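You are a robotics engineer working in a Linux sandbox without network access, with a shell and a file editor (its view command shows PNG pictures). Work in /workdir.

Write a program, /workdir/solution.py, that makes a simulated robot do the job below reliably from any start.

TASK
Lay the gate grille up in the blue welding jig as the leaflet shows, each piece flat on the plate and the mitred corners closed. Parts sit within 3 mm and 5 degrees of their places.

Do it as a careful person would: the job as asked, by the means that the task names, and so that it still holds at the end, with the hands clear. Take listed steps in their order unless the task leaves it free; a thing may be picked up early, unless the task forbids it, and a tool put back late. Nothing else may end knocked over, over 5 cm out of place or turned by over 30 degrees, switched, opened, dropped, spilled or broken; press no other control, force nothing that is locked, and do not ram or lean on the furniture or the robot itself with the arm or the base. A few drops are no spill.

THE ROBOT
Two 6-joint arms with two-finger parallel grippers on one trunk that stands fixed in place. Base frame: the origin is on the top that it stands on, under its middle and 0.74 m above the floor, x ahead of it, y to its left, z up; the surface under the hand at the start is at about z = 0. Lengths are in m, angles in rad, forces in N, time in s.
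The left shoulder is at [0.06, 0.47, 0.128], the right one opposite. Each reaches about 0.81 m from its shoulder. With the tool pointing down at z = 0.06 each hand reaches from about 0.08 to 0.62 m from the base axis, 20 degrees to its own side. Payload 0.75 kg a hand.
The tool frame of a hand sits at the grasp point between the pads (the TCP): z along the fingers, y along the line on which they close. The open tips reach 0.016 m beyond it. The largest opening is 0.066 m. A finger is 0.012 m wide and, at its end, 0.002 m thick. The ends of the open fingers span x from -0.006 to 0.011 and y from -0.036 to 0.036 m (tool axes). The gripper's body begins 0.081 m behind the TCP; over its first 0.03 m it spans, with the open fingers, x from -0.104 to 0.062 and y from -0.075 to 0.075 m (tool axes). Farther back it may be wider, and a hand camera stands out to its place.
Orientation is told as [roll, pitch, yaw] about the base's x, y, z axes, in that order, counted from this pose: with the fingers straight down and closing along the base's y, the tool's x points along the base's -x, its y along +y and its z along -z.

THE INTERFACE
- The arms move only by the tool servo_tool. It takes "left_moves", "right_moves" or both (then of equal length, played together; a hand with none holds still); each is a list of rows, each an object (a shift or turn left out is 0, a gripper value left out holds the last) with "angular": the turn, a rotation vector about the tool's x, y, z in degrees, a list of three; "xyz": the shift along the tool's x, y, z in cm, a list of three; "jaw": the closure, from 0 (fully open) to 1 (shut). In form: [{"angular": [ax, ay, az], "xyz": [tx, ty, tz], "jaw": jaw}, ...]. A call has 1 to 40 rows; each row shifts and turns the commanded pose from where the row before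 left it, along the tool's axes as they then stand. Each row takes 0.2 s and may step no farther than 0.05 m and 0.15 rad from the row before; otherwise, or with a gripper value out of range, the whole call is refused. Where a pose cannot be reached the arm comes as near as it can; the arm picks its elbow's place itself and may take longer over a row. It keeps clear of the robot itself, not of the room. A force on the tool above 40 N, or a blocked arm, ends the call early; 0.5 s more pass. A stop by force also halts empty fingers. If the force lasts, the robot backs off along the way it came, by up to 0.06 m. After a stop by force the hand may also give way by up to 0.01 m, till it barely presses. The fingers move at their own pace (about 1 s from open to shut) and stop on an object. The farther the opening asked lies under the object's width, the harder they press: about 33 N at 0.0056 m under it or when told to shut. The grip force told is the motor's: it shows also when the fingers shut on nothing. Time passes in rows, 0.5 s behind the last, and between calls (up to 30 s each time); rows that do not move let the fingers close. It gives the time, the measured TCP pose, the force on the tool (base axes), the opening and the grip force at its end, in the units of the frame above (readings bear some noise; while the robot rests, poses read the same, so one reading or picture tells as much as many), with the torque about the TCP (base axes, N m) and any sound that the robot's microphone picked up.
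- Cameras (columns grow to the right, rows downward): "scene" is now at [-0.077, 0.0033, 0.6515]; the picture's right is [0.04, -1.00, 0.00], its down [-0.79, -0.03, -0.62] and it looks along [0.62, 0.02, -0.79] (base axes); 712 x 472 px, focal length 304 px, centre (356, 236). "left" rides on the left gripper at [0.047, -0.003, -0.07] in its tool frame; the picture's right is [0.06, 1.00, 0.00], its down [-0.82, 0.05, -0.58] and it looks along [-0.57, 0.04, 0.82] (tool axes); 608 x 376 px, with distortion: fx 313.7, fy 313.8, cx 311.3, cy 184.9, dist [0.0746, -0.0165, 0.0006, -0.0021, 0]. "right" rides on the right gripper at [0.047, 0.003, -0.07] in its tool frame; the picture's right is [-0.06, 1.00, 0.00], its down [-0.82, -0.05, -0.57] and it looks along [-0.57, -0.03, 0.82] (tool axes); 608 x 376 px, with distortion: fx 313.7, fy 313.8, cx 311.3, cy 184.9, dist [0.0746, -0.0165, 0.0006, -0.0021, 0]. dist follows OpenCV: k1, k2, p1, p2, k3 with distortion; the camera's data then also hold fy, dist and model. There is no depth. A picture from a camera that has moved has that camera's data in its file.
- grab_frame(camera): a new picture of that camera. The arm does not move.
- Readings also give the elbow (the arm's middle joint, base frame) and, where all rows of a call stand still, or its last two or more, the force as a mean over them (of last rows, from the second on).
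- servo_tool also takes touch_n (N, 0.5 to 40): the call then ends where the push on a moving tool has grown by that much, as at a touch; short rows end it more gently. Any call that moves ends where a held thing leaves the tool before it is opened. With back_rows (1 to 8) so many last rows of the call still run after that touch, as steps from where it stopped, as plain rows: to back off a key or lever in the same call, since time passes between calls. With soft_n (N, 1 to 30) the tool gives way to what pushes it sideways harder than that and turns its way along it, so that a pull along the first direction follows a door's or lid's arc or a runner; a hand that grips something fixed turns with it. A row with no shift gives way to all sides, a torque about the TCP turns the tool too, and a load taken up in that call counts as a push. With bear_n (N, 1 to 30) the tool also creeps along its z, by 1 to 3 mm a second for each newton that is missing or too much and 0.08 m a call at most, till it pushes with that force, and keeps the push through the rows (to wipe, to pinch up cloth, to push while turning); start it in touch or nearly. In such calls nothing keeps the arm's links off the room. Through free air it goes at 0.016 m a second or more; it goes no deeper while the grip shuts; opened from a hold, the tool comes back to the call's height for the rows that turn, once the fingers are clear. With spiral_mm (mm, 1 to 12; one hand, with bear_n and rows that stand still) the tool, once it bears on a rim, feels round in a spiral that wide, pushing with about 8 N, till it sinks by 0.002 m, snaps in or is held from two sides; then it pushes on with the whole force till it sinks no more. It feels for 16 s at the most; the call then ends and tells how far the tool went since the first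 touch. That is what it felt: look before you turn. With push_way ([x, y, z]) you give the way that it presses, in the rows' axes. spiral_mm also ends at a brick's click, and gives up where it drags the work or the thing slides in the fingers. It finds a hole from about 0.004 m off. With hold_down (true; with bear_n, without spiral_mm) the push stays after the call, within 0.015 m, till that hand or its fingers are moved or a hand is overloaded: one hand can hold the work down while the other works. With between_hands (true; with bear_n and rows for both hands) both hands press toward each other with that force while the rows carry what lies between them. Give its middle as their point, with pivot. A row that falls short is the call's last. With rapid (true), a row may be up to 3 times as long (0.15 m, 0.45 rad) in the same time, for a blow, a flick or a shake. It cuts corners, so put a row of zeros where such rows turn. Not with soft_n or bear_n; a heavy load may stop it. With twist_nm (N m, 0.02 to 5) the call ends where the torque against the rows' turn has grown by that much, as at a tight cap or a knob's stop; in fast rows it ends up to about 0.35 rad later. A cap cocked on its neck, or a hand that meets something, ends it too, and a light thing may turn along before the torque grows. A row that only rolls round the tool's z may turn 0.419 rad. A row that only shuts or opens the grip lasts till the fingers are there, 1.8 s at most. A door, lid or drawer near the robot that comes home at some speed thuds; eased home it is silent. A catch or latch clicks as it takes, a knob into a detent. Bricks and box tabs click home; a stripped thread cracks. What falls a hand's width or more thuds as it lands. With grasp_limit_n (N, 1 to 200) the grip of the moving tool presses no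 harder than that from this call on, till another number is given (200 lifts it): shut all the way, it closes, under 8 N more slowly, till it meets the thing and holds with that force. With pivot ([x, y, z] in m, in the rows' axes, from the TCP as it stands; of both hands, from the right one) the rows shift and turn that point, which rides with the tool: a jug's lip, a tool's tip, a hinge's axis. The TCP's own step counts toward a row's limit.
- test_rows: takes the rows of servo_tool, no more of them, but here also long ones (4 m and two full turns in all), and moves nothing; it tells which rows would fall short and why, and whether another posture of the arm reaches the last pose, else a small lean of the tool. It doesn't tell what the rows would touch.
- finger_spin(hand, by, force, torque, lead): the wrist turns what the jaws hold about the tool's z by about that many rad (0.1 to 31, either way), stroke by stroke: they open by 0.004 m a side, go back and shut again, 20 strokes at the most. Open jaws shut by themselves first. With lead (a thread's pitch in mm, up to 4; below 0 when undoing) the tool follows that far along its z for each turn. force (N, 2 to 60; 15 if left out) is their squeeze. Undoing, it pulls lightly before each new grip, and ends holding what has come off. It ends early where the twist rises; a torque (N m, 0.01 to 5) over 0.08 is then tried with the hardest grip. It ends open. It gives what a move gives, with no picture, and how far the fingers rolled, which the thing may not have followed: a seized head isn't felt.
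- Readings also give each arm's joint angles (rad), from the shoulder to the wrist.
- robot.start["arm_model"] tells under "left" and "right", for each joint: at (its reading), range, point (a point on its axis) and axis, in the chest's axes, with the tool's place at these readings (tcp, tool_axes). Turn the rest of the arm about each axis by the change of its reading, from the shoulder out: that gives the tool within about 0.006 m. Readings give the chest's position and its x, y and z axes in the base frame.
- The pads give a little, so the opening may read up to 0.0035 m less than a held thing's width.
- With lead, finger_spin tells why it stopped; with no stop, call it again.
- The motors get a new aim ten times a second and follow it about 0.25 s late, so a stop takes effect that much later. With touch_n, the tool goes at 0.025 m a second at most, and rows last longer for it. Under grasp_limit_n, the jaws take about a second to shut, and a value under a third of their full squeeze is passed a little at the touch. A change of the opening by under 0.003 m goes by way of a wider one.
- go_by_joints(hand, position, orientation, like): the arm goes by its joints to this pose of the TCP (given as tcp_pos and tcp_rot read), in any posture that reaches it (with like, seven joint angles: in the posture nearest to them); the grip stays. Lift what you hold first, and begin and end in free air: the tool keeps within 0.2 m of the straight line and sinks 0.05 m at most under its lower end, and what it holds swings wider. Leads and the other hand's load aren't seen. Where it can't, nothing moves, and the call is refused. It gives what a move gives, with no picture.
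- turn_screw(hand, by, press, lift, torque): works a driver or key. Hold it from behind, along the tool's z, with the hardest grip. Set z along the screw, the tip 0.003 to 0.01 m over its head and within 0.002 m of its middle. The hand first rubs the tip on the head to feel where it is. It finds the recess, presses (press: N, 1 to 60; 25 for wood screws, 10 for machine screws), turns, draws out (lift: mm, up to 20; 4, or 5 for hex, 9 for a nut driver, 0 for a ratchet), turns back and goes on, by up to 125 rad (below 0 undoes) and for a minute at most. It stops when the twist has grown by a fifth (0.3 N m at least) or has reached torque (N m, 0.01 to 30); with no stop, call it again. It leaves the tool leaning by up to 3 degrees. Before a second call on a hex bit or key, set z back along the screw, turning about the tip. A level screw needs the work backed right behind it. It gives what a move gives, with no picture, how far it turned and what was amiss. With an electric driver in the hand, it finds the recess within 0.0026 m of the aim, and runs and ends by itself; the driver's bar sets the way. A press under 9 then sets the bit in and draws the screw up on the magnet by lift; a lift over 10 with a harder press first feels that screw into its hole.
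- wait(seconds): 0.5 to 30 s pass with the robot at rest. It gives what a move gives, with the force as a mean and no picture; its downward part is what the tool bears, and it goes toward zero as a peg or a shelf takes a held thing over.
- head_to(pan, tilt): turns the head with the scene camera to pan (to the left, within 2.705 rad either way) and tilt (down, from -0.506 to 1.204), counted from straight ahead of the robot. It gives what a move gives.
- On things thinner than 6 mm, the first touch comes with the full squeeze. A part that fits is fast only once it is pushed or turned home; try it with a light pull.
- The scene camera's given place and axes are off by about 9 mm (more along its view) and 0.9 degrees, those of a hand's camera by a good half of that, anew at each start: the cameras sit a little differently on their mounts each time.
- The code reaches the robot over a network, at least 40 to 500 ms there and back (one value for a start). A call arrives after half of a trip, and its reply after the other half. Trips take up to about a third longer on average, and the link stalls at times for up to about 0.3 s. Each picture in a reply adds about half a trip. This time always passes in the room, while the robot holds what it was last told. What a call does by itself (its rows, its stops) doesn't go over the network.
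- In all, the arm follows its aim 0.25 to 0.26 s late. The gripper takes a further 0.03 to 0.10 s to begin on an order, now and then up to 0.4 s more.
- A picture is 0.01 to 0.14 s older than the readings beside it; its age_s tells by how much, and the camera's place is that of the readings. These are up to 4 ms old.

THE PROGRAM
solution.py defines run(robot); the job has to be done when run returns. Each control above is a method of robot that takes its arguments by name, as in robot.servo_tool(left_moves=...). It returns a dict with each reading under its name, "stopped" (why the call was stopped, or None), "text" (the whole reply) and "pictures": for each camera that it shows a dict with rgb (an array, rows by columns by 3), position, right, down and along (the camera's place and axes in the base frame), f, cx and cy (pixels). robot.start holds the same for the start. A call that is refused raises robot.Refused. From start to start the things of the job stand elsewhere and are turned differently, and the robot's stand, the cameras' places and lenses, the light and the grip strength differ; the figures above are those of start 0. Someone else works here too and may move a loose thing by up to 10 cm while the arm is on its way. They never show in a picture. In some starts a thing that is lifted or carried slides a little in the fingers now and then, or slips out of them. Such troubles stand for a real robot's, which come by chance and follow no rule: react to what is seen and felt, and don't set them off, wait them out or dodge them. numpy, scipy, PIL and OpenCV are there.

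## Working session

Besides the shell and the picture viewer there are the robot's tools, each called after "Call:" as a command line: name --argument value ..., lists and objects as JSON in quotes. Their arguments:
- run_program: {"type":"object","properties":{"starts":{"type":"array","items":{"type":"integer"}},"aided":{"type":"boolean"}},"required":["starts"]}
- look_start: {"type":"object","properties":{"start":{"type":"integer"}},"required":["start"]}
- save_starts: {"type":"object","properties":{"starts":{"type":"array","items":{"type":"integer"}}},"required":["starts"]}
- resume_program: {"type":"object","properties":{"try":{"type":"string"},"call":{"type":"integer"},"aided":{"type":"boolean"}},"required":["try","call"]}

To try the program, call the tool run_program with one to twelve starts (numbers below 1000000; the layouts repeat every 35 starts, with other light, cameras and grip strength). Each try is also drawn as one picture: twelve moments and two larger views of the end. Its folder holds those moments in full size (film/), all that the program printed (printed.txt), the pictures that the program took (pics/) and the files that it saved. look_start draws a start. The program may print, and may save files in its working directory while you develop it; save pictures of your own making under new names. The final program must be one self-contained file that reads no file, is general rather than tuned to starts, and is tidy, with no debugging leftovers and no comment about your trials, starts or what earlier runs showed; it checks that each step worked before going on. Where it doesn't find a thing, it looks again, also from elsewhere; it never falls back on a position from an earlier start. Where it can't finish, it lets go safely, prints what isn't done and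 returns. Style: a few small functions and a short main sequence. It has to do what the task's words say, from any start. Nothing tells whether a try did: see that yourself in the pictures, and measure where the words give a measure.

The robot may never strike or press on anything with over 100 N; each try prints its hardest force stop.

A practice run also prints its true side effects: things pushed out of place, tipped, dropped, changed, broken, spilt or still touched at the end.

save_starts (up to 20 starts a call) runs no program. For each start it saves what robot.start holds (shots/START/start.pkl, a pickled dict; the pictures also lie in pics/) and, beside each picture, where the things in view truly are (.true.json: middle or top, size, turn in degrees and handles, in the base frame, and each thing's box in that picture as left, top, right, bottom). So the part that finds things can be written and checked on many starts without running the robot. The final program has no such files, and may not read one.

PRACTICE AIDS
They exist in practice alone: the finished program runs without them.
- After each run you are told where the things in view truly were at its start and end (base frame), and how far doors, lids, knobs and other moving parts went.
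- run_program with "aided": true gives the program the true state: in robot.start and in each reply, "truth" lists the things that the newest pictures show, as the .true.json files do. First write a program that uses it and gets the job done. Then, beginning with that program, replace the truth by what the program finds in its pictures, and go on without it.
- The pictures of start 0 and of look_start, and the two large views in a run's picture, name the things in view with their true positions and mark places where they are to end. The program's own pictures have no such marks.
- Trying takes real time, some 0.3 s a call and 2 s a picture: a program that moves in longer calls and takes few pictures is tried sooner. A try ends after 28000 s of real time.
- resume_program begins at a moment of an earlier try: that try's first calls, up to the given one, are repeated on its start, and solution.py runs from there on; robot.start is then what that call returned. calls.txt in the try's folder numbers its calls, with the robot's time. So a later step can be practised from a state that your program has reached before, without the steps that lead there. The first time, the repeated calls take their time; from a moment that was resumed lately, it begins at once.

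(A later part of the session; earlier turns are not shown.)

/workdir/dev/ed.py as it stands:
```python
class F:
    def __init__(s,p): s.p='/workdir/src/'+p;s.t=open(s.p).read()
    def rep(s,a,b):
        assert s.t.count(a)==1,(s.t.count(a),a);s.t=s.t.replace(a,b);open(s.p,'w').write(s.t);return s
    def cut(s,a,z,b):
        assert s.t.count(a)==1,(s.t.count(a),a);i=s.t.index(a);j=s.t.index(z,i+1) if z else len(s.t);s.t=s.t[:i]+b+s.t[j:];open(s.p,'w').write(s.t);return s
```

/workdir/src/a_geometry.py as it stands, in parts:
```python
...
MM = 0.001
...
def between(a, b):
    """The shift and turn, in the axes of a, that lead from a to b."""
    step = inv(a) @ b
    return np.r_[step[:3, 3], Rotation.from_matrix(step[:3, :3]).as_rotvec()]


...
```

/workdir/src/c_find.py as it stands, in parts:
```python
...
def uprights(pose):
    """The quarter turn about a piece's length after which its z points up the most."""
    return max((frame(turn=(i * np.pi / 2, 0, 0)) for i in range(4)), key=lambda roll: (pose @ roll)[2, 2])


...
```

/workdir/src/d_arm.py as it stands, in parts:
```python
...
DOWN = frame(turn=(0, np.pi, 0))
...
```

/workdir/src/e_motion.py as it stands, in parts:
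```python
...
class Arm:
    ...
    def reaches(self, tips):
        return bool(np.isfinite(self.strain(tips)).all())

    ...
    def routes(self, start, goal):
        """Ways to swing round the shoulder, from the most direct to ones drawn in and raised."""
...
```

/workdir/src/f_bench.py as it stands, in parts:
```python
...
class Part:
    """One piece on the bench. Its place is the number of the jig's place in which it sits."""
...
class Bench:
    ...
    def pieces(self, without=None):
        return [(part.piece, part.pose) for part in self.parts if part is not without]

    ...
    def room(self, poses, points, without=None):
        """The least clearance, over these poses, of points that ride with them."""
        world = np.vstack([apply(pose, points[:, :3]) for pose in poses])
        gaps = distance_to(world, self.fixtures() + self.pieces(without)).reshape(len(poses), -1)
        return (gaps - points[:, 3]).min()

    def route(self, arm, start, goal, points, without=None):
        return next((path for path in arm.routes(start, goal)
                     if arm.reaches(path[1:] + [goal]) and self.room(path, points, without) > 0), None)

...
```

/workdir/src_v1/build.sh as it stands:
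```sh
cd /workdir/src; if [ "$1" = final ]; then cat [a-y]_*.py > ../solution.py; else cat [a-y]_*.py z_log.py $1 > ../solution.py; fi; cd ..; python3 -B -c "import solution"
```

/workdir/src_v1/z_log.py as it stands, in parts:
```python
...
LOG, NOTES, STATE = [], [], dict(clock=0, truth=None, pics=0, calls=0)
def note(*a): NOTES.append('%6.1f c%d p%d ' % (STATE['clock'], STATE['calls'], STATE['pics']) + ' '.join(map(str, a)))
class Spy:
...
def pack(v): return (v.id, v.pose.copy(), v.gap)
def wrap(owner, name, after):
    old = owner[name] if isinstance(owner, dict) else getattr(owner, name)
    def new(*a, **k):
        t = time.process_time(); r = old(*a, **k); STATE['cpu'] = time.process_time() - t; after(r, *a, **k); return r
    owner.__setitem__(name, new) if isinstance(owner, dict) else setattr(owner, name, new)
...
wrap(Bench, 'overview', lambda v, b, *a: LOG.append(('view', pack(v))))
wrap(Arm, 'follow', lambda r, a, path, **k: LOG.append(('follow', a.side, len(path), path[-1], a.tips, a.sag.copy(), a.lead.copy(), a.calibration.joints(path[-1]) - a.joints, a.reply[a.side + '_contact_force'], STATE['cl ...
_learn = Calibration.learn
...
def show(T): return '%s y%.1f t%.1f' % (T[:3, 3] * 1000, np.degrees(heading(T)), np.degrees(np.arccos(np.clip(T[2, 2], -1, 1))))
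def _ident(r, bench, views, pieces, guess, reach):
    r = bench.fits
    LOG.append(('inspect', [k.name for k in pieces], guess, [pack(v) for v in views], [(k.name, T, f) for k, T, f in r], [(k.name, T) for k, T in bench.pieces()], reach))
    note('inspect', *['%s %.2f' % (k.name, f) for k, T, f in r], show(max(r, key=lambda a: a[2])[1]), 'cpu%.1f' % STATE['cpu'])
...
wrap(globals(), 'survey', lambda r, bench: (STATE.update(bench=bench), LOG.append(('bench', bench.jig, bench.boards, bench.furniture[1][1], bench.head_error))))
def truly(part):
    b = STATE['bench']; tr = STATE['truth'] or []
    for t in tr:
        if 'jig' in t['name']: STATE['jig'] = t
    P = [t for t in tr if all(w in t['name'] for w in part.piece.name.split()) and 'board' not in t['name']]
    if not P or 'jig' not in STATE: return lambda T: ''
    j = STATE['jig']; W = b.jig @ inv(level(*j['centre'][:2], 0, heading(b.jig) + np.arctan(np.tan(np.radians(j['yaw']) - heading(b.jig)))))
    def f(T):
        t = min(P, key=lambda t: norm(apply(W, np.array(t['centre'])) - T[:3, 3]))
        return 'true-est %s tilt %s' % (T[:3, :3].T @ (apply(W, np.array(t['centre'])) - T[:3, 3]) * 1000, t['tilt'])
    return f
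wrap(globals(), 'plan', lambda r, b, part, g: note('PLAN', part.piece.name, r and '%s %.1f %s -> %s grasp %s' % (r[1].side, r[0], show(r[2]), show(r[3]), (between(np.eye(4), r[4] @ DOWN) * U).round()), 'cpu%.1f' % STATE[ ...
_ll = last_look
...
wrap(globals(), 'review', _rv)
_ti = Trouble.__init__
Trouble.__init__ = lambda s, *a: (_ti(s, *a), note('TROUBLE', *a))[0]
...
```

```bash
# ---------------------------------------------------------------- keeping track of the parts

def two_views(bench, piece, guess, arm=None):
    """Looks at a place from two sides. A view of the jig is tied to the jig, and the arm learns from it."""
    arm = arm or min(bench.arms, key=lambda arm: apart(frame(SHOULDER[arm.side]), guess))
    views = []
    for _ in range(2):
        view = look_at(bench, arm, apply(guess, piece.points), 0.14 + 0.45 * piece.length, views)
        views.append(view)
        if over(JIG, bench.jig, guess[:3, 3]):
            pose, found = sight_jig(view, bench.jig, bench.pieces())
            if found > 0.35:
                view.pose = bench.jig @ inv(pose) @ view.pose
                arm.calibration.learn(arm.joints, view.pose @ inv(arm.eye.pose))
    return views


def floors(bench, pose):
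    """The heights on which a piece near this pose may lie."""
    return MM * np.array((PLATE, 0, 18, 24, 32) if over(JIG, bench.jig, pose[:3, 3], 0.02) else (0, BOARD_TOP))


def missing(bench, pieces=LEAFLET_ORDER):
    return [piece for piece in pieces
            if sum(part.piece is piece for part in bench.parts) < len(piece.places)]


def identify(bench, views, pieces, guess, reach):
    """Notes each of these pieces that the views show near the guess; tells whether there was one."""
    fits = [(piece, *locate(views, piece, guess, reach, floors(bench, guess), bench.pieces())) for piece in pieces]
    count = len(bench.parts)
    for piece, pose, found in sorted(fits, key=lambda result: -result[2]):
        if found > SURE and not overlaps(piece, pose, bench.pieces()):
            bench.parts.append(Part(piece, pose))
    return len(bench.parts) > count


def take_stock(bench, pan=0.0):
    """Has a hand look closely at whatever resembles a missing piece in the scene picture."""
    view, solid, tried = bench.overview(pan), (LONG_TUBE, SHORT_TUBE, BAR), []
    for group, tint in (((DIAMOND,), None), ((RING,), None), (solid, None), (solid, BLUE)):
        for shape, pose in [(JIG_PLATE, bench.jig)] + bench.furniture[2:] + bench.pieces():
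            view.blank(shape, pose, 2)
        misses = 0
        for piece, guess in candidates(view, missing(bench, group), tint, bench.furniture + bench.pieces()):
            if misses == 2 or not missing(bench, group):
                break
            if not overlaps(piece, guess, bench.pieces() + [t for t in tried if t[0] is piece]):
                with contextlib.suppress(Trouble):
                    if not identify(bench, two_views(bench, piece, guess), missing(bench, group), guess,
                                    0.02 if piece.hollow else 0.05):
                        misses += 1
                        tried.append((piece, guess))


def search(bench, piece):
    """Looks for a missing piece: with the head turned this way and that, then with a hand all over."""
    count = sum(part.piece is piece for part in bench.parts)
    grid = [level(x, y, 0.02) for x in (0.12, 0.26, 0.4, 0.52) for y in np.arange(-0.6, 0.61, 0.15)]
    grid = [bench.jig @ level(x, 0, 0.03) for x in (0.06, -0.06)] + sorted(grid, key=lambda g: apart(g, bench.jig))
    for where in (*PANS, *grid):
        if np.ndim(where) == 0:
            take_stock(bench, where)
        else:
            with contextlib.suppress(Trouble):
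                identify(bench, two_views(bench, SHORT_TUBE, where), [piece], where, 0.09)
        if sum(part.piece is piece for part in bench.parts) > count:
            return True
    return False


def misplacement(piece, pose, goal):
    """How far the piece lies off a goal: along it, across it and in height, where that is worst."""
    twin = min(pose @ piece.symmetries, key=lambda twin: norm(twin[:3, 0] - goal[:3, 0]))
    ends, corners = (abs(apply(inv(goal) @ twin, points) - points) for points in (piece.ends, piece.corners))
    return np.r_[ends[:, :2].max(0), corners[:, 2].max()]


def place_of(bench, part):
    """The number of the place in which the part sits well enough, if there is one."""
    piece = part.piece
    strict = piece is LONG_TUBE and part.place is None and part.tries < 4
    limits = MM * np.array((3.5, 3.5, 3.2) if piece.hollow else (1.1 if strict else 2.2, 2.5, 3.2))
    return next((i for i, place in enumerate(piece.places)
                 if (misplacement(piece, part.pose, bench.jig @ place) < limits).all()), None)


def review(bench, part, arm=None):
    """Finds anew where a part and the boards beside it lie; one that has gone is struck off."""
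    piece, others, part.unsure = part.piece, bench.pieces(part), False
    views = two_views(bench, piece, part.pose, arm)
    pose, found = refine(views, piece, part.pose, others)
    best = (pose, found + (0.2 if over(JIG, bench.jig, pose[:3, 3]) else 0.04))
    for reach in (0.015, 0.06):
        best = max(best, locate(views, piece, part.pose, reach, floors(bench, pose), others), key=lambda r: r[1])
        if best[1] > SURE:
            part.pose, bench.last_seen = levelled(views, piece, best[0], others), part
            part.place = place_of(bench, part)
            bench.boards = [refit_board(views, board, bench.pieces())
                            if over(BOARD, board, part.pose[:3, 3], 0.07) else board
                            for board in bench.boards_from_afar]
            return views
    bench.parts.remove(part)
    take_stock(bench)
    return views


def glance(bench, views):
    """Marks the parts in the jig that these views should show in their places, but do not."""
    for part in bench.parts:
        showing = [view for view in views if view.sees(apply(part.pose, part.piece.points)).mean() > 0.7]
        if showing and part.place is not None and part is not bench.last_seen:
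            pose, found = fit(showing, part.piece, part.pose, [MM] * 3 + [0.01] * 3, (4, 3, 2), others=bench.pieces(part))
            part.unsure = found < 0.25 or apart(pose, part.pose) > 0.002
E
python3 - <<'E'
from ed import F
c=F('c_find.py')
c.rep("FLAT = np.array([0.02, 0.02, 1e-4, 1e-4, 1e-4, 0.1])\n","PANS = (0.0, 0.3, -0.3)\nSURE = 0.5  # the share of its edges that must be found to take a piece as seen\n")
c.rep("    return [fit([view], shape, pose, FLAT, (4, 3, 2, 1), tint)[0] for pose in poses[:count]]","    return [fit([view], shape, pose, [0.02, 0.02, 1e-4, 1e-4, 1e-4, 0.1], (4, 3, 2, 1), tint)[0]\n            for pose in poses[:count]]")
c.rep("    return max(fits, key=lambda result: result[1])[0]","    return best_of(fits)[0]")
c.rep("def find_flat(",'''def best_of(fits):
    return max(fits, key=lambda result: result[1])


def find_flat(''')
c.cut("def sight_jig(","def resting(",'''def find_jig(view, guess):
    """The jig's pose in a view that may be far off, and the share of its edges that were found."""
    rough, _ = fit([view], JIG_PLATE, guess, [0.05] * 3 + [0.15] * 3, (60, 45, 30, 20, 12, 8, 5), BLUE)
    return best_of(fit([view], JIG, start, [0.01] * 3 + [0.04] * 3, coarse + (8, 5, 3, 2, 1.5, 1.5))
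                   for start in (guess, rough) for coarse in ((), (25, 18, 12)))


def sight_jig(view, guess, others):
    """The same in a view that is nearly right."""
    return fit([view], JIG, guess, [0.002] * 3 + [0.008] * 3, (10, 6, 4, 3, 2, 1.5), others=others)


def refit_board(views, guess, others):
    hits = scan(views, BOARD, [level(yaw=heading(guess))], guess[:3, 3] + (0, 0, BOARD_TOP * MM), 0.014, MM)
    _, start = max(hits, key=lambda hit: hit[0] - apart(hit[1], guess))
    pose, found = fit(views, BOARD, start, [0.003, 0.003, 0.002, 1e-3, 1e-3, 0.005], (4, 3, 2), others=others)
    return level(*pose[:2, 3], 0, heading(pose)) if found > 0.4 else guess


''')
c.rep("            piece.last = score\n","")
c.cut("def locate(",None,'''def refine(views, piece, guess, others):
    return fit(views, piece, guess, [0.004] * 3 + [0.15] * 3, (6, 4, 3, 2, 2), others=others)


def locate(views, piece, guess, reach, floors, others=()):
    """The best fit of a piece near a guess, however it leans; far from it, however it is turned too."""
    step = 0.0015 if reach <= 0.05 else 0.0025
    yaws = all_yaws(piece, 0.8 * step)
    if reach <= 0.05 and not piece.hollow:
        yaws = yaws[abs(np.sin(yaws - heading(guess))) < 0.025 / piece.length]
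    hits = scan(views, piece, postures(piece, yaws, floors, (1.1, 1.5, 1.9)), np.r_[guess[:2, 3], 0.028], reach, step)
    starts = itertools.islice((pose for _, pose in hits if not overlaps(piece, pose, others)), 8)
    return best_of([(guess, 0)] + [refine(views, piece, pose, others) for pose in starts])


def uprights(pose):
    """The quarter turn about a piece's length after which its z points up the most."""
    return max((frame(turn=(i * np.pi / 2, 0, 0)) for i in range(4)), key=lambda roll: (pose @ roll)[2, 2])


def levelled(views, piece, pose, others):
    """The pose fitted once more as lying flat, if it does so as nearly as can be seen."""
    upright = pose @ uprights(pose)
    if (abs(upright[2, :2]) * (piece.length, piece.width) > (0.0025 + 0.008 * piece.length, 0.003)).any():
        return pose
    flat = level(*pose[:3, 3], heading(upright)) @ inv(uprights(pose))
    return fit(views, piece, flat, np.r_[[0.003] * 3, 1e-4 + 0.1 * abs(flat[2, :3])], (3, 2, 2), others=others)[0]
''')
F('f_bench.py').rep("        best = max(best, locate(views, piece, part.pose, reach, floors(bench, pose), others), key=lambda r: r[1])","        best = best_of([best, locate(views, piece, part.pose, reach, floors(bench, pose), others)])")
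F('d_arm.py').rep("        self.sightings.append((joints, tips))\n","        self.sightings = self.sightings[:5] + self.sightings[5:][-11:] + [(joints, tips)]\n").rep("f_scale=3","f_scale=2")
E
cat > ../src/g_plan.py <<'E'


# ---------------------------------------------------------------- choosing a move

RELAY = 3.0  # what it costs to put a part down on the way and take it anew
TIP_OVER = np.radians(33)  # the tilt from which a tube that lay on its side is let fall flat

Move = collections.namedtuple("Move", "arm pose lean grasp goal")


def grasps(part):
    """Ways to hold a part across from above, as poses of the fingertips on it, with their costs."""
    piece, options = part.piece, []
    shifts = [s * MM for s in (0, 16, -16, 33, -33, 50, -50, 65, -65) if abs(s * MM) < piece.length / 2 - 0.018]
    for yaw, shift, pitch, (depth, weakness) in itertools.product(
            (0, np.pi)[:1 + (piece.turns == 1)], shifts, (0, 0.2, -0.2, 0.4, -0.4, 0.6, -0.6),
            ((0.65 * piece.height, 0), (0.0085, 0.6), (0.0055, 2.5))):
        options.append((uprights(part.pose) @ frame((shift, 0, piece.height / 2 - depth), (0, pitch, 0))
                        @ level(yaw=yaw) @ DOWN,
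                        weakness * (1 + 600 * abs(shift) * piece.length) + 8 * pitch ** 2 + 800 * shift ** 2))
    return map(np.array, zip(*options))


def free_spots(bench, part):
    """Poses in which the part would lie flat and clear of everything, on the table or a board."""
    piece = part.piece
    spine = np.linspace(-1, 1, 9)[:, None] * ((piece.length - piece.width) / 2, 0, 0)
    yaws = np.arange(0, 2 * np.pi / piece.turns - 0.01, np.pi / 6)
    spots = np.array([level(x, y, piece.height / 2, heading(bench.jig) + yaw)
                      for x in np.arange(0.1, 0.46, 0.02) for y in np.arange(-0.4, 0.5, 0.03) for yaw in yaws])
    points = spine @ spots[:, :3, :3].transpose(0, 2, 1) + spots[:, None, :3, 3]
    girth = piece.width * (0.7 if piece.hollow else 0.5) + 0.01
    free = ~over(JIG, bench.jig, points, girth).any(1)
    for board in bench.boards:
        upon = over(BOARD, board, points[:, 1:-1], -girth).all(1)
        free &= upon | ~over(BOARD, board, points, girth).any(1)
        spots[upon, 2, 3] += BOARD_TOP * MM
        points[upon, :, 2] += BOARD_TOP * MM
    gaps = distance_to(points.reshape(-1, 3), bench.furniture[1:] + bench.pieces(part))
    return spots[free & (gaps.reshape(len(spots), -1).min(1) > min(girth, 0.039))]


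def lifted(piece, pose):
    """The pose raised so far that the piece clears whatever lies about."""
    return raised(pose, max(0.052 - apply(pose, piece.corners)[:, 2].min(), 0.02))


def finger_room(bench, part, pose, grasp, plays=(0.008, 0.0058, 0.004, 0.0025)):
    """The best play to leave between each open finger and the part, and the room around them then."""
    path = [frame(rise * (pose @ uprights(pose))[:3, 2]) @ pose @ grasp for rise in (0, 0.007, 0.03)]
    best = (0, -1)
    for play in plays:
        if play > min(best) and part.piece.width + 2 * play < OPEN:
            room = bench.room(path, hand_points(part.piece.width + 2 * play), part) + MM
            best = max(best, (play, room), key=min)
    return best


def hold_cost(bench, arm, part, pose, grasp, taking):
    """What it costs beyond the arm's strain to take or leave the part so: infinite if it cannot."""
    tips, above = pose @ grasp, lifted(part.piece, pose) @ grasp
    room = min(finger_room(bench, part, pose, grasp)) if taking else finger_room(bench, part, pose, grasp, [RELEASE])[1]
    if room < 0 or not arm.reaches([tips, above]):
        return np.inf
    if to_polar(arm.side, tips)[1] < 0.21 or norm(tips[:2, 3]) < 0.22:
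        inward = frame(0.005 * unit((SHOULDER[arm.side] - tips[:3, 3]) * (1, 1, 0)))
        if not arm.accepts(list(arm.routes(arm.tips, above))[-2] + [tips, inward @ tips]):
            return np.inf
    return (max(4 - room / MM, 0) / 2) ** 2


def cheapest(bench, part, goals, lean):
    """The first move of the cheapest way to one of the goals, straight or by way of a free spot.

    The costs run over arm, pose, grasp and the piece's symmetries; only those that a way
    would use are checked for room.
    """
    piece, (holds, hold_costs) = part.piece, grasps(part)
    spots = free_spots(bench, part) @ inv(uprights(part.pose))
    poses = np.concatenate([[part.pose @ lean], goals, spots])[:, None] @ piece.symmetries
    costs = np.array([arm.strain(level(z=0.045) @ poses[:, None] @ holds[::3, None]).repeat(3, 1)
                      for arm in bench.arms], np.float32)
    least, checked, ends = costs.min(3), set(), slice(1, 1 + len(goals))
    detours = norm(poses[:, 0, :2, 3] - part.pose[:2, 3], axis=1)
    for _ in range(3000):
        start, finish = least[:, 0] + hold_costs, least[:, ends].min(1, initial=np.inf) + hold_costs
        onward = (least + finish[:, None]).min((0, 2)) + RELAY
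        onward[ends], onward[0] = 0, np.inf
        totals = (least + start[:, None]).min((0, 2)) + onward + detours
        to = totals.argmin()
        if totals[to] == np.inf:
            break
        side, hold = np.unravel_index((least[:, to] + start).argmin(), start.shape)
        used = [(side, 0, hold), (side, to, hold)]
        if to > len(goals):
            other, later = np.unravel_index((least[:, to] + finish).argmin(), start.shape)
            used += [(other, 1 + least[other, ends, later].argmin(), later), (other, to, later)]
        used = [(*key, costs[key].argmin()) for key in used]
        if checked.issuperset(used):
            twin = piece.symmetries[used[0][3]]
            return totals[to], Move(bench.arms[side], part.pose @ twin, inv(twin) @ lean @ twin,
                                    holds[hold], poses[to, used[1][3]])
        for key, taking in zip(used, (True, False, False, True)):
            if key not in checked:
                costs[key] += hold_cost(bench, bench.arms[key[0]], part, poses[key[1], key[3]], holds[key[2]], taking)
                least[key[:3]] = costs[key[:3]].min()
                checked.add(key)
    return np.inf, None


def plan(bench, part, goals):
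    """The next move. A part that is hard to get at is taken with a leaning hand, which rolls it a little."""
    least, best = np.inf, None
    for roll in (0, 0.3, -0.3, 0.5, -0.5):
        if least > 4 + 12 * abs(roll):
            cost, move = cheapest(bench, part, goals, frame(turn=(roll, 0, 0)))
            if cost + 12 * abs(roll) < least:
                least, best = cost + 12 * abs(roll), move
    if not best:
        raise Trouble(f"there is no way to take the {part.piece.name}")
    return best


def tipping_poses(bench, part):
    """Poses in which a tube that lies on its side would stand on an edge, ready to fall flat."""
    piece, roll, poses = part.piece, uprights(part.pose), []
    grasp = roll @ level(z=piece.height / 2 - 0.0055) @ DOWN
    for spot, way in itertools.product(free_spots(bench, part), (1, -1)):
        tilted = level(yaw=heading(spot)) @ frame(turn=(way * (np.pi / 2 - TIP_OVER), 0, 0)) @ inv(roll)
        pose = level(*spot[:2, 3]) @ resting(piece, tilted, spot[2, 3] - piece.height / 2)
        if bench.room([pose @ grasp], hand_points(piece.width), part) > 0:
            poses.append(pose)
    return np.array(poses).reshape(-1, 4, 4)


def goals_for(bench, part):
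    """The free places of its kind, unless it has to be laid flat first."""
    if abs(uprights(part.pose)[2, 2]) < 0.5:
        return tipping_poses(bench, part)
    taken = [other.place for other in bench.parts if other.piece is part.piece]
    return np.array([bench.jig @ place for i, place in enumerate(part.piece.places) if i not in taken])
E
cat > ../src/h_work.py <<'E'


# ---------------------------------------------------------------- picking up and setting down

FINGERTIPS = np.array([(-0.02, 0, 0), (0.02, 0, 0)])


def last_look(bench, part, move):
    """From just above the part, makes sure that it is still there and measures it once more."""
    piece, guess, above = part.piece, part.pose, raised(part.pose @ move.lean @ move.grasp, 0.05)
    if not any(bench.travel(move.arm, above @ frame((back, 0, 0))) for back in (0.025, 0)):
        raise Trouble(f"there is no way to the {piece.name}")
    view = move.arm.view()
    if piece.hollow:
        guess = scan([view], piece, [level(*-guess[:2, 3]) @ guess], guess[:3, 3] + (0, 0, 0.01), 0.005, MM)[0][1]
    spread = abs(guess[:3, :3].T) @ (0.003, 0.003, 0.0005) * (0.04 / piece.length, 1, 1)
    pose, found = fit([view], piece, guess, np.r_[spread, [0.01] * 3], (3, 2) if piece.hollow else (8, 5, 3, 2),
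                      others=bench.pieces(part))
    if found < 0.3:
        raise Trouble(f"the {piece.name} is not where it was")
    part.pose = pose


def take_hold(bench, part, move):
    """Closes the fingers on the part; gives its pose in the hand, centred and squared by them."""
    arm, pose = move.arm, part.pose @ move.lean
    play, room = finger_room(bench, part, pose, move.grasp)
    goal, up = pose @ move.grasp, (pose @ uprights(pose))[:3, 2]
    arm.opening = part.piece.width + 2 * play
    arm.line(frame(0.032 * up) @ goal)
    arm.settle(frame(0.019 * up) @ goal, FINGERTIPS, max(min(play, room) / 3, MM), 0.003)
    if not (arm.press(frame(0.007 * up) @ goal) and arm.settle(goal, FINGERTIPS, 0.0012, 0.0015, tries=4)):
        raise Trouble(f"the fingers do not get down beside the {part.piece.name}")
    arm.grip(0)
    if not arm.holds(part.piece):
        raise Trouble(f"the fingers did not close on the {part.piece.name}")
    slide, across = between(inv(move.grasp), inv(arm.tips) @ part.pose), abs(move.grasp[:3, 1])
    return inv(move.grasp) @ twist(slide * np.r_[1 - across, across])


def check_hold(arm, view, piece, held):
    """The part's pose in the hand as the view shows it: it may have slid or swung between the fingers."""
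    if not arm.holds(piece):
        raise Trouble(f"the {piece.name} slipped out")
    axes, pads = abs(held[:3, :3].T), level(z=-0.005)
    spread = np.r_[axes @ (0.005, 0.0005, 0.004), axes @ (0.005, 0.1, 0.02)]
    fits = []
    for swing in (0, 0.13, -0.13, 0.26, -0.26, 0.4, -0.4):
        pose, found = fit([view], piece, arm.tips @ pads @ frame(turn=(0, swing, 0)) @ inv(pads) @ held,
                          spread, (24, 16, 10, 6, 4, 3))
        fits.append((inv(arm.tips) @ pose, found - 0.1 * (swing != 0)))
    seen, found = best_of(fits)
    moved = norm(apply(seen, piece.ends) - apply(held, piece.ends), axis=1).max()
    return seen if found > 0.3 and (piece.hollow or moved > MM + 0.015 * piece.length) else held


def carry(bench, arm, part, held, goal):
    """Lifts the part and brings it above its goal; gives its pose in the hand and the goal as seen there."""
    piece = part.piece
    arm.line(lifted(piece, arm.tips @ held) @ inv(held), 0.008)
    held = check_hold(arm, arm.view(), piece, held)
    if apply(arm.tips @ held, piece.corners)[:, 2].min() < 0.044:
        arm.line(lifted(piece, arm.tips @ held) @ inv(held), 0.008)
    load = np.c_[apply(held, piece.points), np.full(len(piece.points), 0.003)]
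    path = bench.route(arm, arm.tips, lifted(piece, goal) @ inv(held), np.vstack([hand_points(piece.width), load]), part)
    if not path:
        raise Trouble(f"there is no way to carry the {piece.name}")
    arm.follow(path)
    view = arm.view()
    held = check_hold(arm, view, piece, held)
    if over(JIG, bench.jig, goal[:3, 3]):
        jig, found = sight_jig(view, bench.jig, bench.pieces(part) + [(piece, arm.tips @ held)])
        if found > 0.35:
            goal = jig @ inv(bench.jig) @ goal
    return held, goal


def touch_down(arm, piece, held):
    """Lowers the part straight down until it rests on something."""
    start = arm.tips
    for depth in np.arange(0.005, apply(start @ held, piece.corners)[:, 2].min() + 0.012, 0.004):
        if not arm.press(raised(start, -depth)):
            return


def seat(bench, arm, piece, held, goal):
    """Brings the part down into the jig from a little outside its place; tells whether it went in.

    A bar goes into its narrow slot with one edge first.
    """
    x, y, _ = apply(inv(bench.jig), goal[:3, 3])
    outward = bench.jig[:3, 1] * np.sign(y) if abs(y) > 0.01 else bench.jig[:3, 0] * np.sign(x)
    ends = apply(held, piece.ends)

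    def stage(out, height, roll=0.0):
        turn = goal[:3, :3].T @ np.cross(outward, (0, 0, roll))
        return frame(MM * (out * outward + (0, 0, height))) @ goal @ frame(turn=turn) @ inv(held)

    if piece.hollow:
        hovers, slides = [stage(1.5, 26), stage(1.5, 16), stage(0, 9)], []
    elif piece is BAR:
        way = 1 if arm.strain(stage(2.5, 27, 0.15)) < arm.strain(stage(-2.5, 27, -0.15)) + 0.3 else -1
        hovers = [stage(2.5 * way, 26, 0.15 * way)]
        slides = [stage(out * way, height, roll * way)
                  for out, height, roll in ((2.5, 17.5, 0.15), (-3, 16, 0.15), (-1, 10, 0.12), (0, 4, 0.05))]
    else:
        hovers, slides = [stage(5.5, 26), stage(5, 15.5)], [stage(1, 12.5), stage(0.5, 6)]
    return (all(arm.settle(tips, ends, 0.0008 + 0.004 * piece.length, 0.002) for tips in hovers)
            and all(arm.press(tips) for tips in slides)
            and arm.settle(stage(0, 0.5), ends, 0.0007 + 0.001 * piece.length, 0.0012))


def deliver(bench, arm, part, held, goal):
    """Takes the held part to its goal and sets it down there."""
    for _ in range(3):
        held, target = carry(bench, arm, part, held, goal)
        if not over(JIG, bench.jig, goal[:3, 3]):
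            arm.settle(raised(goal, 0.01) @ inv(held), FINGERTIPS, 0.003, 0.003)
            return touch_down(arm, part.piece, held)
        if seat(bench, arm, part.piece, held, target):
            if part.piece is SHORT_TUBE:
                arm.press(target @ frame((0, -0.003, 0.0005)) @ inv(held))
            return None
    raise Trouble(f"the {part.piece.name} does not go into its place")


def let_go(arm, piece):
    """Opens the fingers a little, draws them up and off the piece, and opens them wide."""
    for _ in range(3):
        with contextlib.suppress(Trouble):
            arm.relax()
            arm.grip(max(piece.width + 2 * RELEASE, arm.opening))
            arm.line(raised(arm.tips @ level(z=-0.015), 0.003), 0.005)
            arm.line(raised(arm.tips, 0.035))
            break
    arm.opening = OPEN


def shift_along(arm, piece, held, goal):
    """Slides a part that sits in its place the last bit of the way."""
    arm.settle(raised(goal, 0.002) @ inv(held), apply(held, piece.ends), 0.001, 0.0015)
    arm.settle(raised(goal, 0.0005) @ inv(held), FINGERTIPS, 0.0005, 0.0012)


def bring(bench, part):
    """Brings a part one move nearer to a place in the jig, and looks how that went."""
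    piece, goals = part.piece, goals_for(bench, part)
    near = [goal for goal in goals if not piece.hollow and (misplacement(piece, part.pose, goal) < (0.01, 0.004, 0.0032)).all()]
    part.tries, part.unsure = part.tries + 1, True
    move = plan(bench, part, part.pose[None] if near else goals)
    arm, part.pose, held = move.arm, move.pose, None
    last_look(bench, part, move)
    sag = arm.sag
    try:
        held = take_hold(bench, part, move)
        if near:
            twin = min(near[0] @ piece.symmetries, key=lambda goal: norm(goal - move.pose))
            shift_along(arm, piece, held, part.pose @ inv(move.pose) @ raised(twin, move.pose[2, 3] - twin[2, 3]))
        else:
            deliver(bench, arm, part, held, move.goal)
        part.pose = move.goal
    except Trouble:
        if held is not None:
            part.pose = level(*(arm.tips @ held)[:2, 3], 0.02, heading(arm.tips @ held))
            if arm.holds(piece):
                touch_down(arm, piece, held)
        raise
    finally:
        arm.sag = sag
        let_go(arm, piece)
    glance(bench, review(bench, part, arm))


# ---------------------------------------------------------------- the job

MOST_MOVES = 60


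def unfinished(bench):
    """The kinds of piece that still have an empty place, in the leaflet's order."""
    return [piece for piece in LEAFLET_ORDER
            if len({part.place for part in bench.parts if part.piece is piece} - {None}) < len(piece.places)]


def work_on(bench):
    """Does the next thing that the grille needs; tells whether there was one."""
    doubtful = [part for part in bench.parts if part.unsure]
    if doubtful:
        review(bench, doubtful[0])
        return True
    if not unfinished(bench):
        return False
    piece = unfinished(bench)[0]
    loose = [part for part in bench.parts if part.piece is piece and part.place is None]
    if not loose:
        return search(bench, piece)
    part = min(loose, key=lambda part: (part.tries // 4, part is not bench.last_seen))
    if part is not bench.last_seen:
        review(bench, part)
    elif part.tries < 10:
        bring(bench, part)
        for tube in bench.parts:
            tube.unsure |= not unfinished(bench) and tube.piece.turns == 1 and tube is not part
    return part.tries < 10


def lay_up(bench):
    for _ in range(2 * MOST_MOVES):
        try:
            if not work_on(bench):
                return
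        except (Trouble, bench.robot.Refused) as trouble:
            print(f"Trying again: {trouble}.")


def run(robot):
    bench = Bench(robot)
    try:
        survey(bench)
        for arm in bench.arms:
            calibrate(bench, arm)
        take_stock(bench)
        lay_up(bench)
        bench.park()
    except (Trouble, robot.Refused) as trouble:
        print(f"Giving up: {trouble}.")
    for piece in unfinished(bench):
        print(f"Not done: a {piece.name} is not in its place.")
E
python3 - <<'E'
from ed import F
F('e_motion.py').rep("OPEN = 0.066\n","OPEN = 0.066\nRELEASE = 0.0018  # how far each finger opens to let go\n")
E
python3 - <<'E'
s=open('p1.py').read()
s=s.replace("G=goals_for(b,p);r=plan(b,p,G)\n                if not r: o+='FAIL';break\n                c,arm,a,z,g=r;","""G=goals_for(b,p)
                try: r=plan(b,p,G)
                except Trouble: o+='FAIL';break
                arm,a,ln,g,z=r;a=a@ln;c=(between(uprights(r.pose),g@DOWN)*U);c='%s%s%s%s'%('s%d'%round(c[0]) if abs(c[0])>1 else '','d%d'%(k.height*500-c[2]) if c[2]>-2 else '','p%d'%np.degrees(np.arcsin(abs(g[0,2]))) if abs(g[0,2])>.1 else '','ROLL%.1f'%np.arccos(ln[2,2]) if ln[2,2]<.999 else '');""")
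s=s.replace("'%s%.0f'%(arm.side[0].upper(),c)","arm.side[0].upper()+c")
s=s.replace("print(n,'%.0fs'%(time.time()-t0),*out,flush=True)","print(n,'%.0fs'%(time.time()-t0),*[o for o in out if len(o)>3],flush=True)")
open('p1.py','w').write(s)
E
(OMP_NUM_THREADS=1 timeout 560 python3 p1.py $(seq 0 17) > o0 2>&1 & OMP_NUM_THREADS=1 timeout 560 python3 p1.py $(seq 18 34) > o1 2>&1; wait); cat o0 o1
```

```text
0 7s r:Rp11 r:Rp22 b:Rd5p11 l:Ls16p11 l:Ls-16p11 s:Ld8 s:LRd8
1 20s r:Rp11 r:RL d:Lp11 d:Rd8p22 b:RL b:RL l:Ls-50Ls-16p11 l:Ls16p11 s:Ld8p11 s:Ls-33p22Ld8
2 8s r:Rp22 r:Lp22 d:Rp22ROLL0.3 b:RL l:Ls16p11 l:Ls-16p11 s:Ld8 s:Ld8
3 18s d:Rp11 b:Rs33ROLL0.3R l:Ls16p11 l:LRs16p11 s:Ld8 s:LRd8
4 8s r:Rp11 r:Rp22 b:Rd5p11 l:Ls-16p11 l:Ls-16p11 s:Ld8 s:LRd8
5 9s r:Rp11 r:Rp22 b:Rd5p11 l:Ls-16p11 l:Ls-16p11 s:Ld8 s:LRd8
6 12s r:Rp22 r:RL r:RL d:Lp11 d:RL b:RL b:Rs-16L l:Ls-16p11 l:Ls16p11 s:Ld8 s:Ld8
7 11s r:RL r:RL d:Rp22 d:Rd8p22 b:Rs-16p22L b:RL l:Ls-16p11 l:Ls16p11 s:Ld8 s:Ld8
8 7s d:Rp11 d:Rd8p22 l:Ls16p11 l:Ls-16p11 s:Ld8 s:Ls-16Rd8
9 10s r:Rp11 l:Ls16p11 l:Ls16p11 s:Ld8 s:Ld8~Ld8
10 9s d:Rp11 b:Rd8 l:Ls16p11 l:Ls-16p11 s:Ld8 s:LRd8
11 9s l:Ls16p11 l:LRs16p11 s:Ld8 s:LRd8
12 9s r:Rp11 r:Rp22 b:Rs33L l:Ls-16p11 l:Ls-16p11 s:Ld8 s:LRd8
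13 9s r:RL d:Rp11 d:Rp11 b:RL l:Ls-16p11 l:Ls-16p11 s:Ld8 s:Ld8p11
14 14s r:RL r:Rp22L d:Rp11 b:Rd5p11 b:RL l:Ls16d8p22 l:Ls-16p11 s:Ld8 s:Ld8
15 14s r:RL d:RL d:RL b:RL b:RL l:Ls-33p22Ls-16p11 l:Ls16p11 s:Ld8 s:Ld8
16 7s r:Rp11 l:Ls16p11 l:Ls-16p11 s:Ld8 s:LRd8
17 19s r:Rp11 r:Rp22 b:Rd5p11 l:Ls-16p11 l:Ls-16p11 s:Ld8ROLL0.3~Ld8 s:LRd8
18 7s r:Lp11 r:Rp22 b:Rd5p11 l:Ls-16p11 l:Ls-16p11 s:Ld8 s:LRd8
19 10s r:Rp11 d:Rp22 d:RL b:RL b:RL l:Ls-16p11 l:Ls16p11 s:Ld8 s:Ld8
20 10s r:Rp11 l:Ld8~Ls16p11 l:Ls-16p11 s:Ld8 s:LRd8
21 8s r:Rp11 r:RL r:RL d:Rp22 d:Rd8p22 b:Ld5p11 l:Ls-16p11 l:Ls-16p11 s:Ld8 s:Ld8
22 9s r:Rp11 r:Rp22 b:Rd5p11 l:Ls-16p11 l:Rs16p11 s:Ld8 s:LRd8
23 11s r:RL r:RL d:Lp22 d:Rp22 b:RL b:RL l:Ls-16p11 l:Ls-16p11 s:Ld8 s:Ld8
24 13s r:Lp22 r:Rp22 d:Rp11 b:Rs-16p11L l:Ls-65p22NOROUTELs-16p11 l:Ls16p11 s:Ld8 s:Ld8p11
25 7s r:Rp22 b:Rd5p11 l:Ls-16p11 l:Ls-16p11 s:Ld8 s:LRd8
26 10s r:Rp22 b:Rd5p11 l:Ld8~Ls-16p11 l:Ls-16p11 s:Ld8 s:LRd8
27 9s r:Rp11 b:Rs16p11R l:Ls50Ls16p11 l:Ls16p11 s:Ld8 s:Ld8
28 21s r:RL r:Lp22 d:Rp11 d:Rd8p22 b:Rd5p11 b:RL l:Ls16p11 l:Ls-16p11 s:Ls50p11ROLL0.3Ld8 s:Ld8p22
29 9s r:Rp11 r:Rp22 d:Rp11 b:Rd5p11 l:Ls-16p11 l:Rs16p11 s:Ld8 s:Ls-33Rd8
30 11s b:Rs33p11R l:Ls16p11 l:LRs-16p11 s:Ld8 s:LRd8
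32 5s l:Ls16p11 l:LRs16p11 s:Ld8p11 s:Ld8p11
33 7s r:Rp11 r:RL r:RL d:Rp22 d:Rd8p22 b:RL l:Ls-16p11 l:Ls16p11 s:Ld8 s:Ld8
34 11s r:Rp11 b:Rs16p11R l:Ls-16p11 l:Ls16p11 s:Ld8 s:LRd8
```

```bash
cd /workdir/dev && python3 - <<'E'
from ed import F
F('f_bench.py').rep('''        return next((path for path in arm.routes(start, goal)
                     if arm.reaches(path[1:] + [goal]) and self.room(path, points, without) > 0), None)''','''        least = min(self.room([start], points, without) - MM, 0)
        return next((path for path in arm.routes(start, goal)
                     if arm.reaches(path[1:] + [goal]) and self.room(path, points, without) > least), None)''')
z=F('z_log.py')
z.rep("lambda r, a, path, **k:","lambda r, a, path, *x, **k:")
z.cut("def _ident(","def truly(",'''FITS = []
wrap(globals(), 'locate', lambda r, views, piece, *a: FITS.append((piece.name, *r)))
def _ident(r, bench, views, pieces, guess, reach):
    r = FITS[-len(pieces):]
    LOG.append(('inspect', [k.name for k in pieces], guess, [pack(v) for v in views], r, [(k.name, T) for k, T in bench.pieces()], reach))
    note('inspect', *['%s %.2f' % (k, f) for k, T, f in r], show(max(r, key=lambda a: a[2])[1]))
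wrap(globals(), 'identify', _ident)
wrap(globals(), 'survey', lambda r, bench: (STATE.update(bench=bench), LOG.append(('bench', bench.jig, bench.boards, bench.furniture[2][1], bench.head_error))))
wrap(globals(), 'find_jig', lambda r, v, g: note('find_jig %.2f' % r[1], between(g, r[0]) * U))
wrap(globals(), 'sight_jig', lambda r, v, g, o: note('  sight %.2f' % r[1], between(g, r[0]) * U))
''')
z.cut("wrap(globals(), 'plan'","_ti = Trouble",'''wrap(globals(), 'plan', lambda r, b, part, g: note('PLAN', part.piece.name, '%s %s -> %s grasp %s lean %.1f' % (r.arm.side, show(r.pose), show(r.goal), (between(uprights(r.pose), r.grasp @ DOWN) * U).round(), np.arccos(min(1, r.lean[2, 2]))), 'cpu%.1f' % STATE['cpu']))
LAST = []
wrap(globals(), 'fit', lambda r, views, shape, guess, *a, **k: LAST.append((getattr(shape, 'name', ''), guess, *r)))
_ll = last_look
def last_look(b, part, m):
    LAST.clear(); before = part.pose
    try: _ll(b, part, m)
    finally:
        if LAST: note('look', (between(before, LAST[-1][2]) * U)[:3], '%.2f' % LAST[-1][3], truly(part)(part.pose)); LOG.append(('look', part.piece.name, STATE['pics'], (before, *LAST[-1][2:])))
wrap(globals(), 'take_hold', lambda r, b, part, m: note('hold gap %.1f' % (m.arm.gap * 1000), (between(inv(m.grasp), r) * U)[:3]))
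def _ch(r, arm, view, piece, held): note('check %.2f' % max(f[3] for f in LAST[-7:]), between(held, r) * U if r is not held else 'same', truly(Part(piece, 0))(arm.tips @ r)); LOG.append(('check', piece.name, STATE['pics'], held, r, arm.tips))
wrap(globals(), 'check_hold', _ch)
def _mv(name):
    old = getattr(Arm, name)
    def new(arm, goal, *a, **k):
        c = STATE['calls']; r = old(arm, goal, *a, **k); note('  %s z%.0f n%d' % (name, goal[2, 3] * 1000, STATE['calls'] - c), '' if r else 'BLOCKED', (between(goal, arm.tips) * U)[:3], 'F', np.array(arm.reply[arm.side + '_contact_force']).round()); return r
    setattr(Arm, name, new)
_mv('settle'); _mv('press')
_review = review
def review(b, part, arm=None):
    before, others = part.pose, [(k.name, T) for k, T in b.pieces(part)]; LAST.clear(); FITS.clear(); views = _review(b, part, arm)
    LOG.append(('review', part.piece.name, before, [pack(v) for v in views], part.pose, others))
    note('review', part.piece.name, 'place %s' % part.place if part in b.parts else 'LOST', '%.2f' % [f for f in LAST if f[0]][0][3], *['%.2f' % f[2] for f in FITS[:2]], 'jig', show(inv(b.jig) @ part.pose), truly(part)(part.pose))
    return views
_glance = glance
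def glance(b, views):
    LAST.clear(); _glance(b, views); note('glance', *['%s%d' % (f[0][0], f[3] * 100) for f in LAST], *['UNSURE ' + p.piece.name for p in b.parts if p.unsure])
''')
E
cd .. && sh src/build.sh
```

```text
(no output)
```

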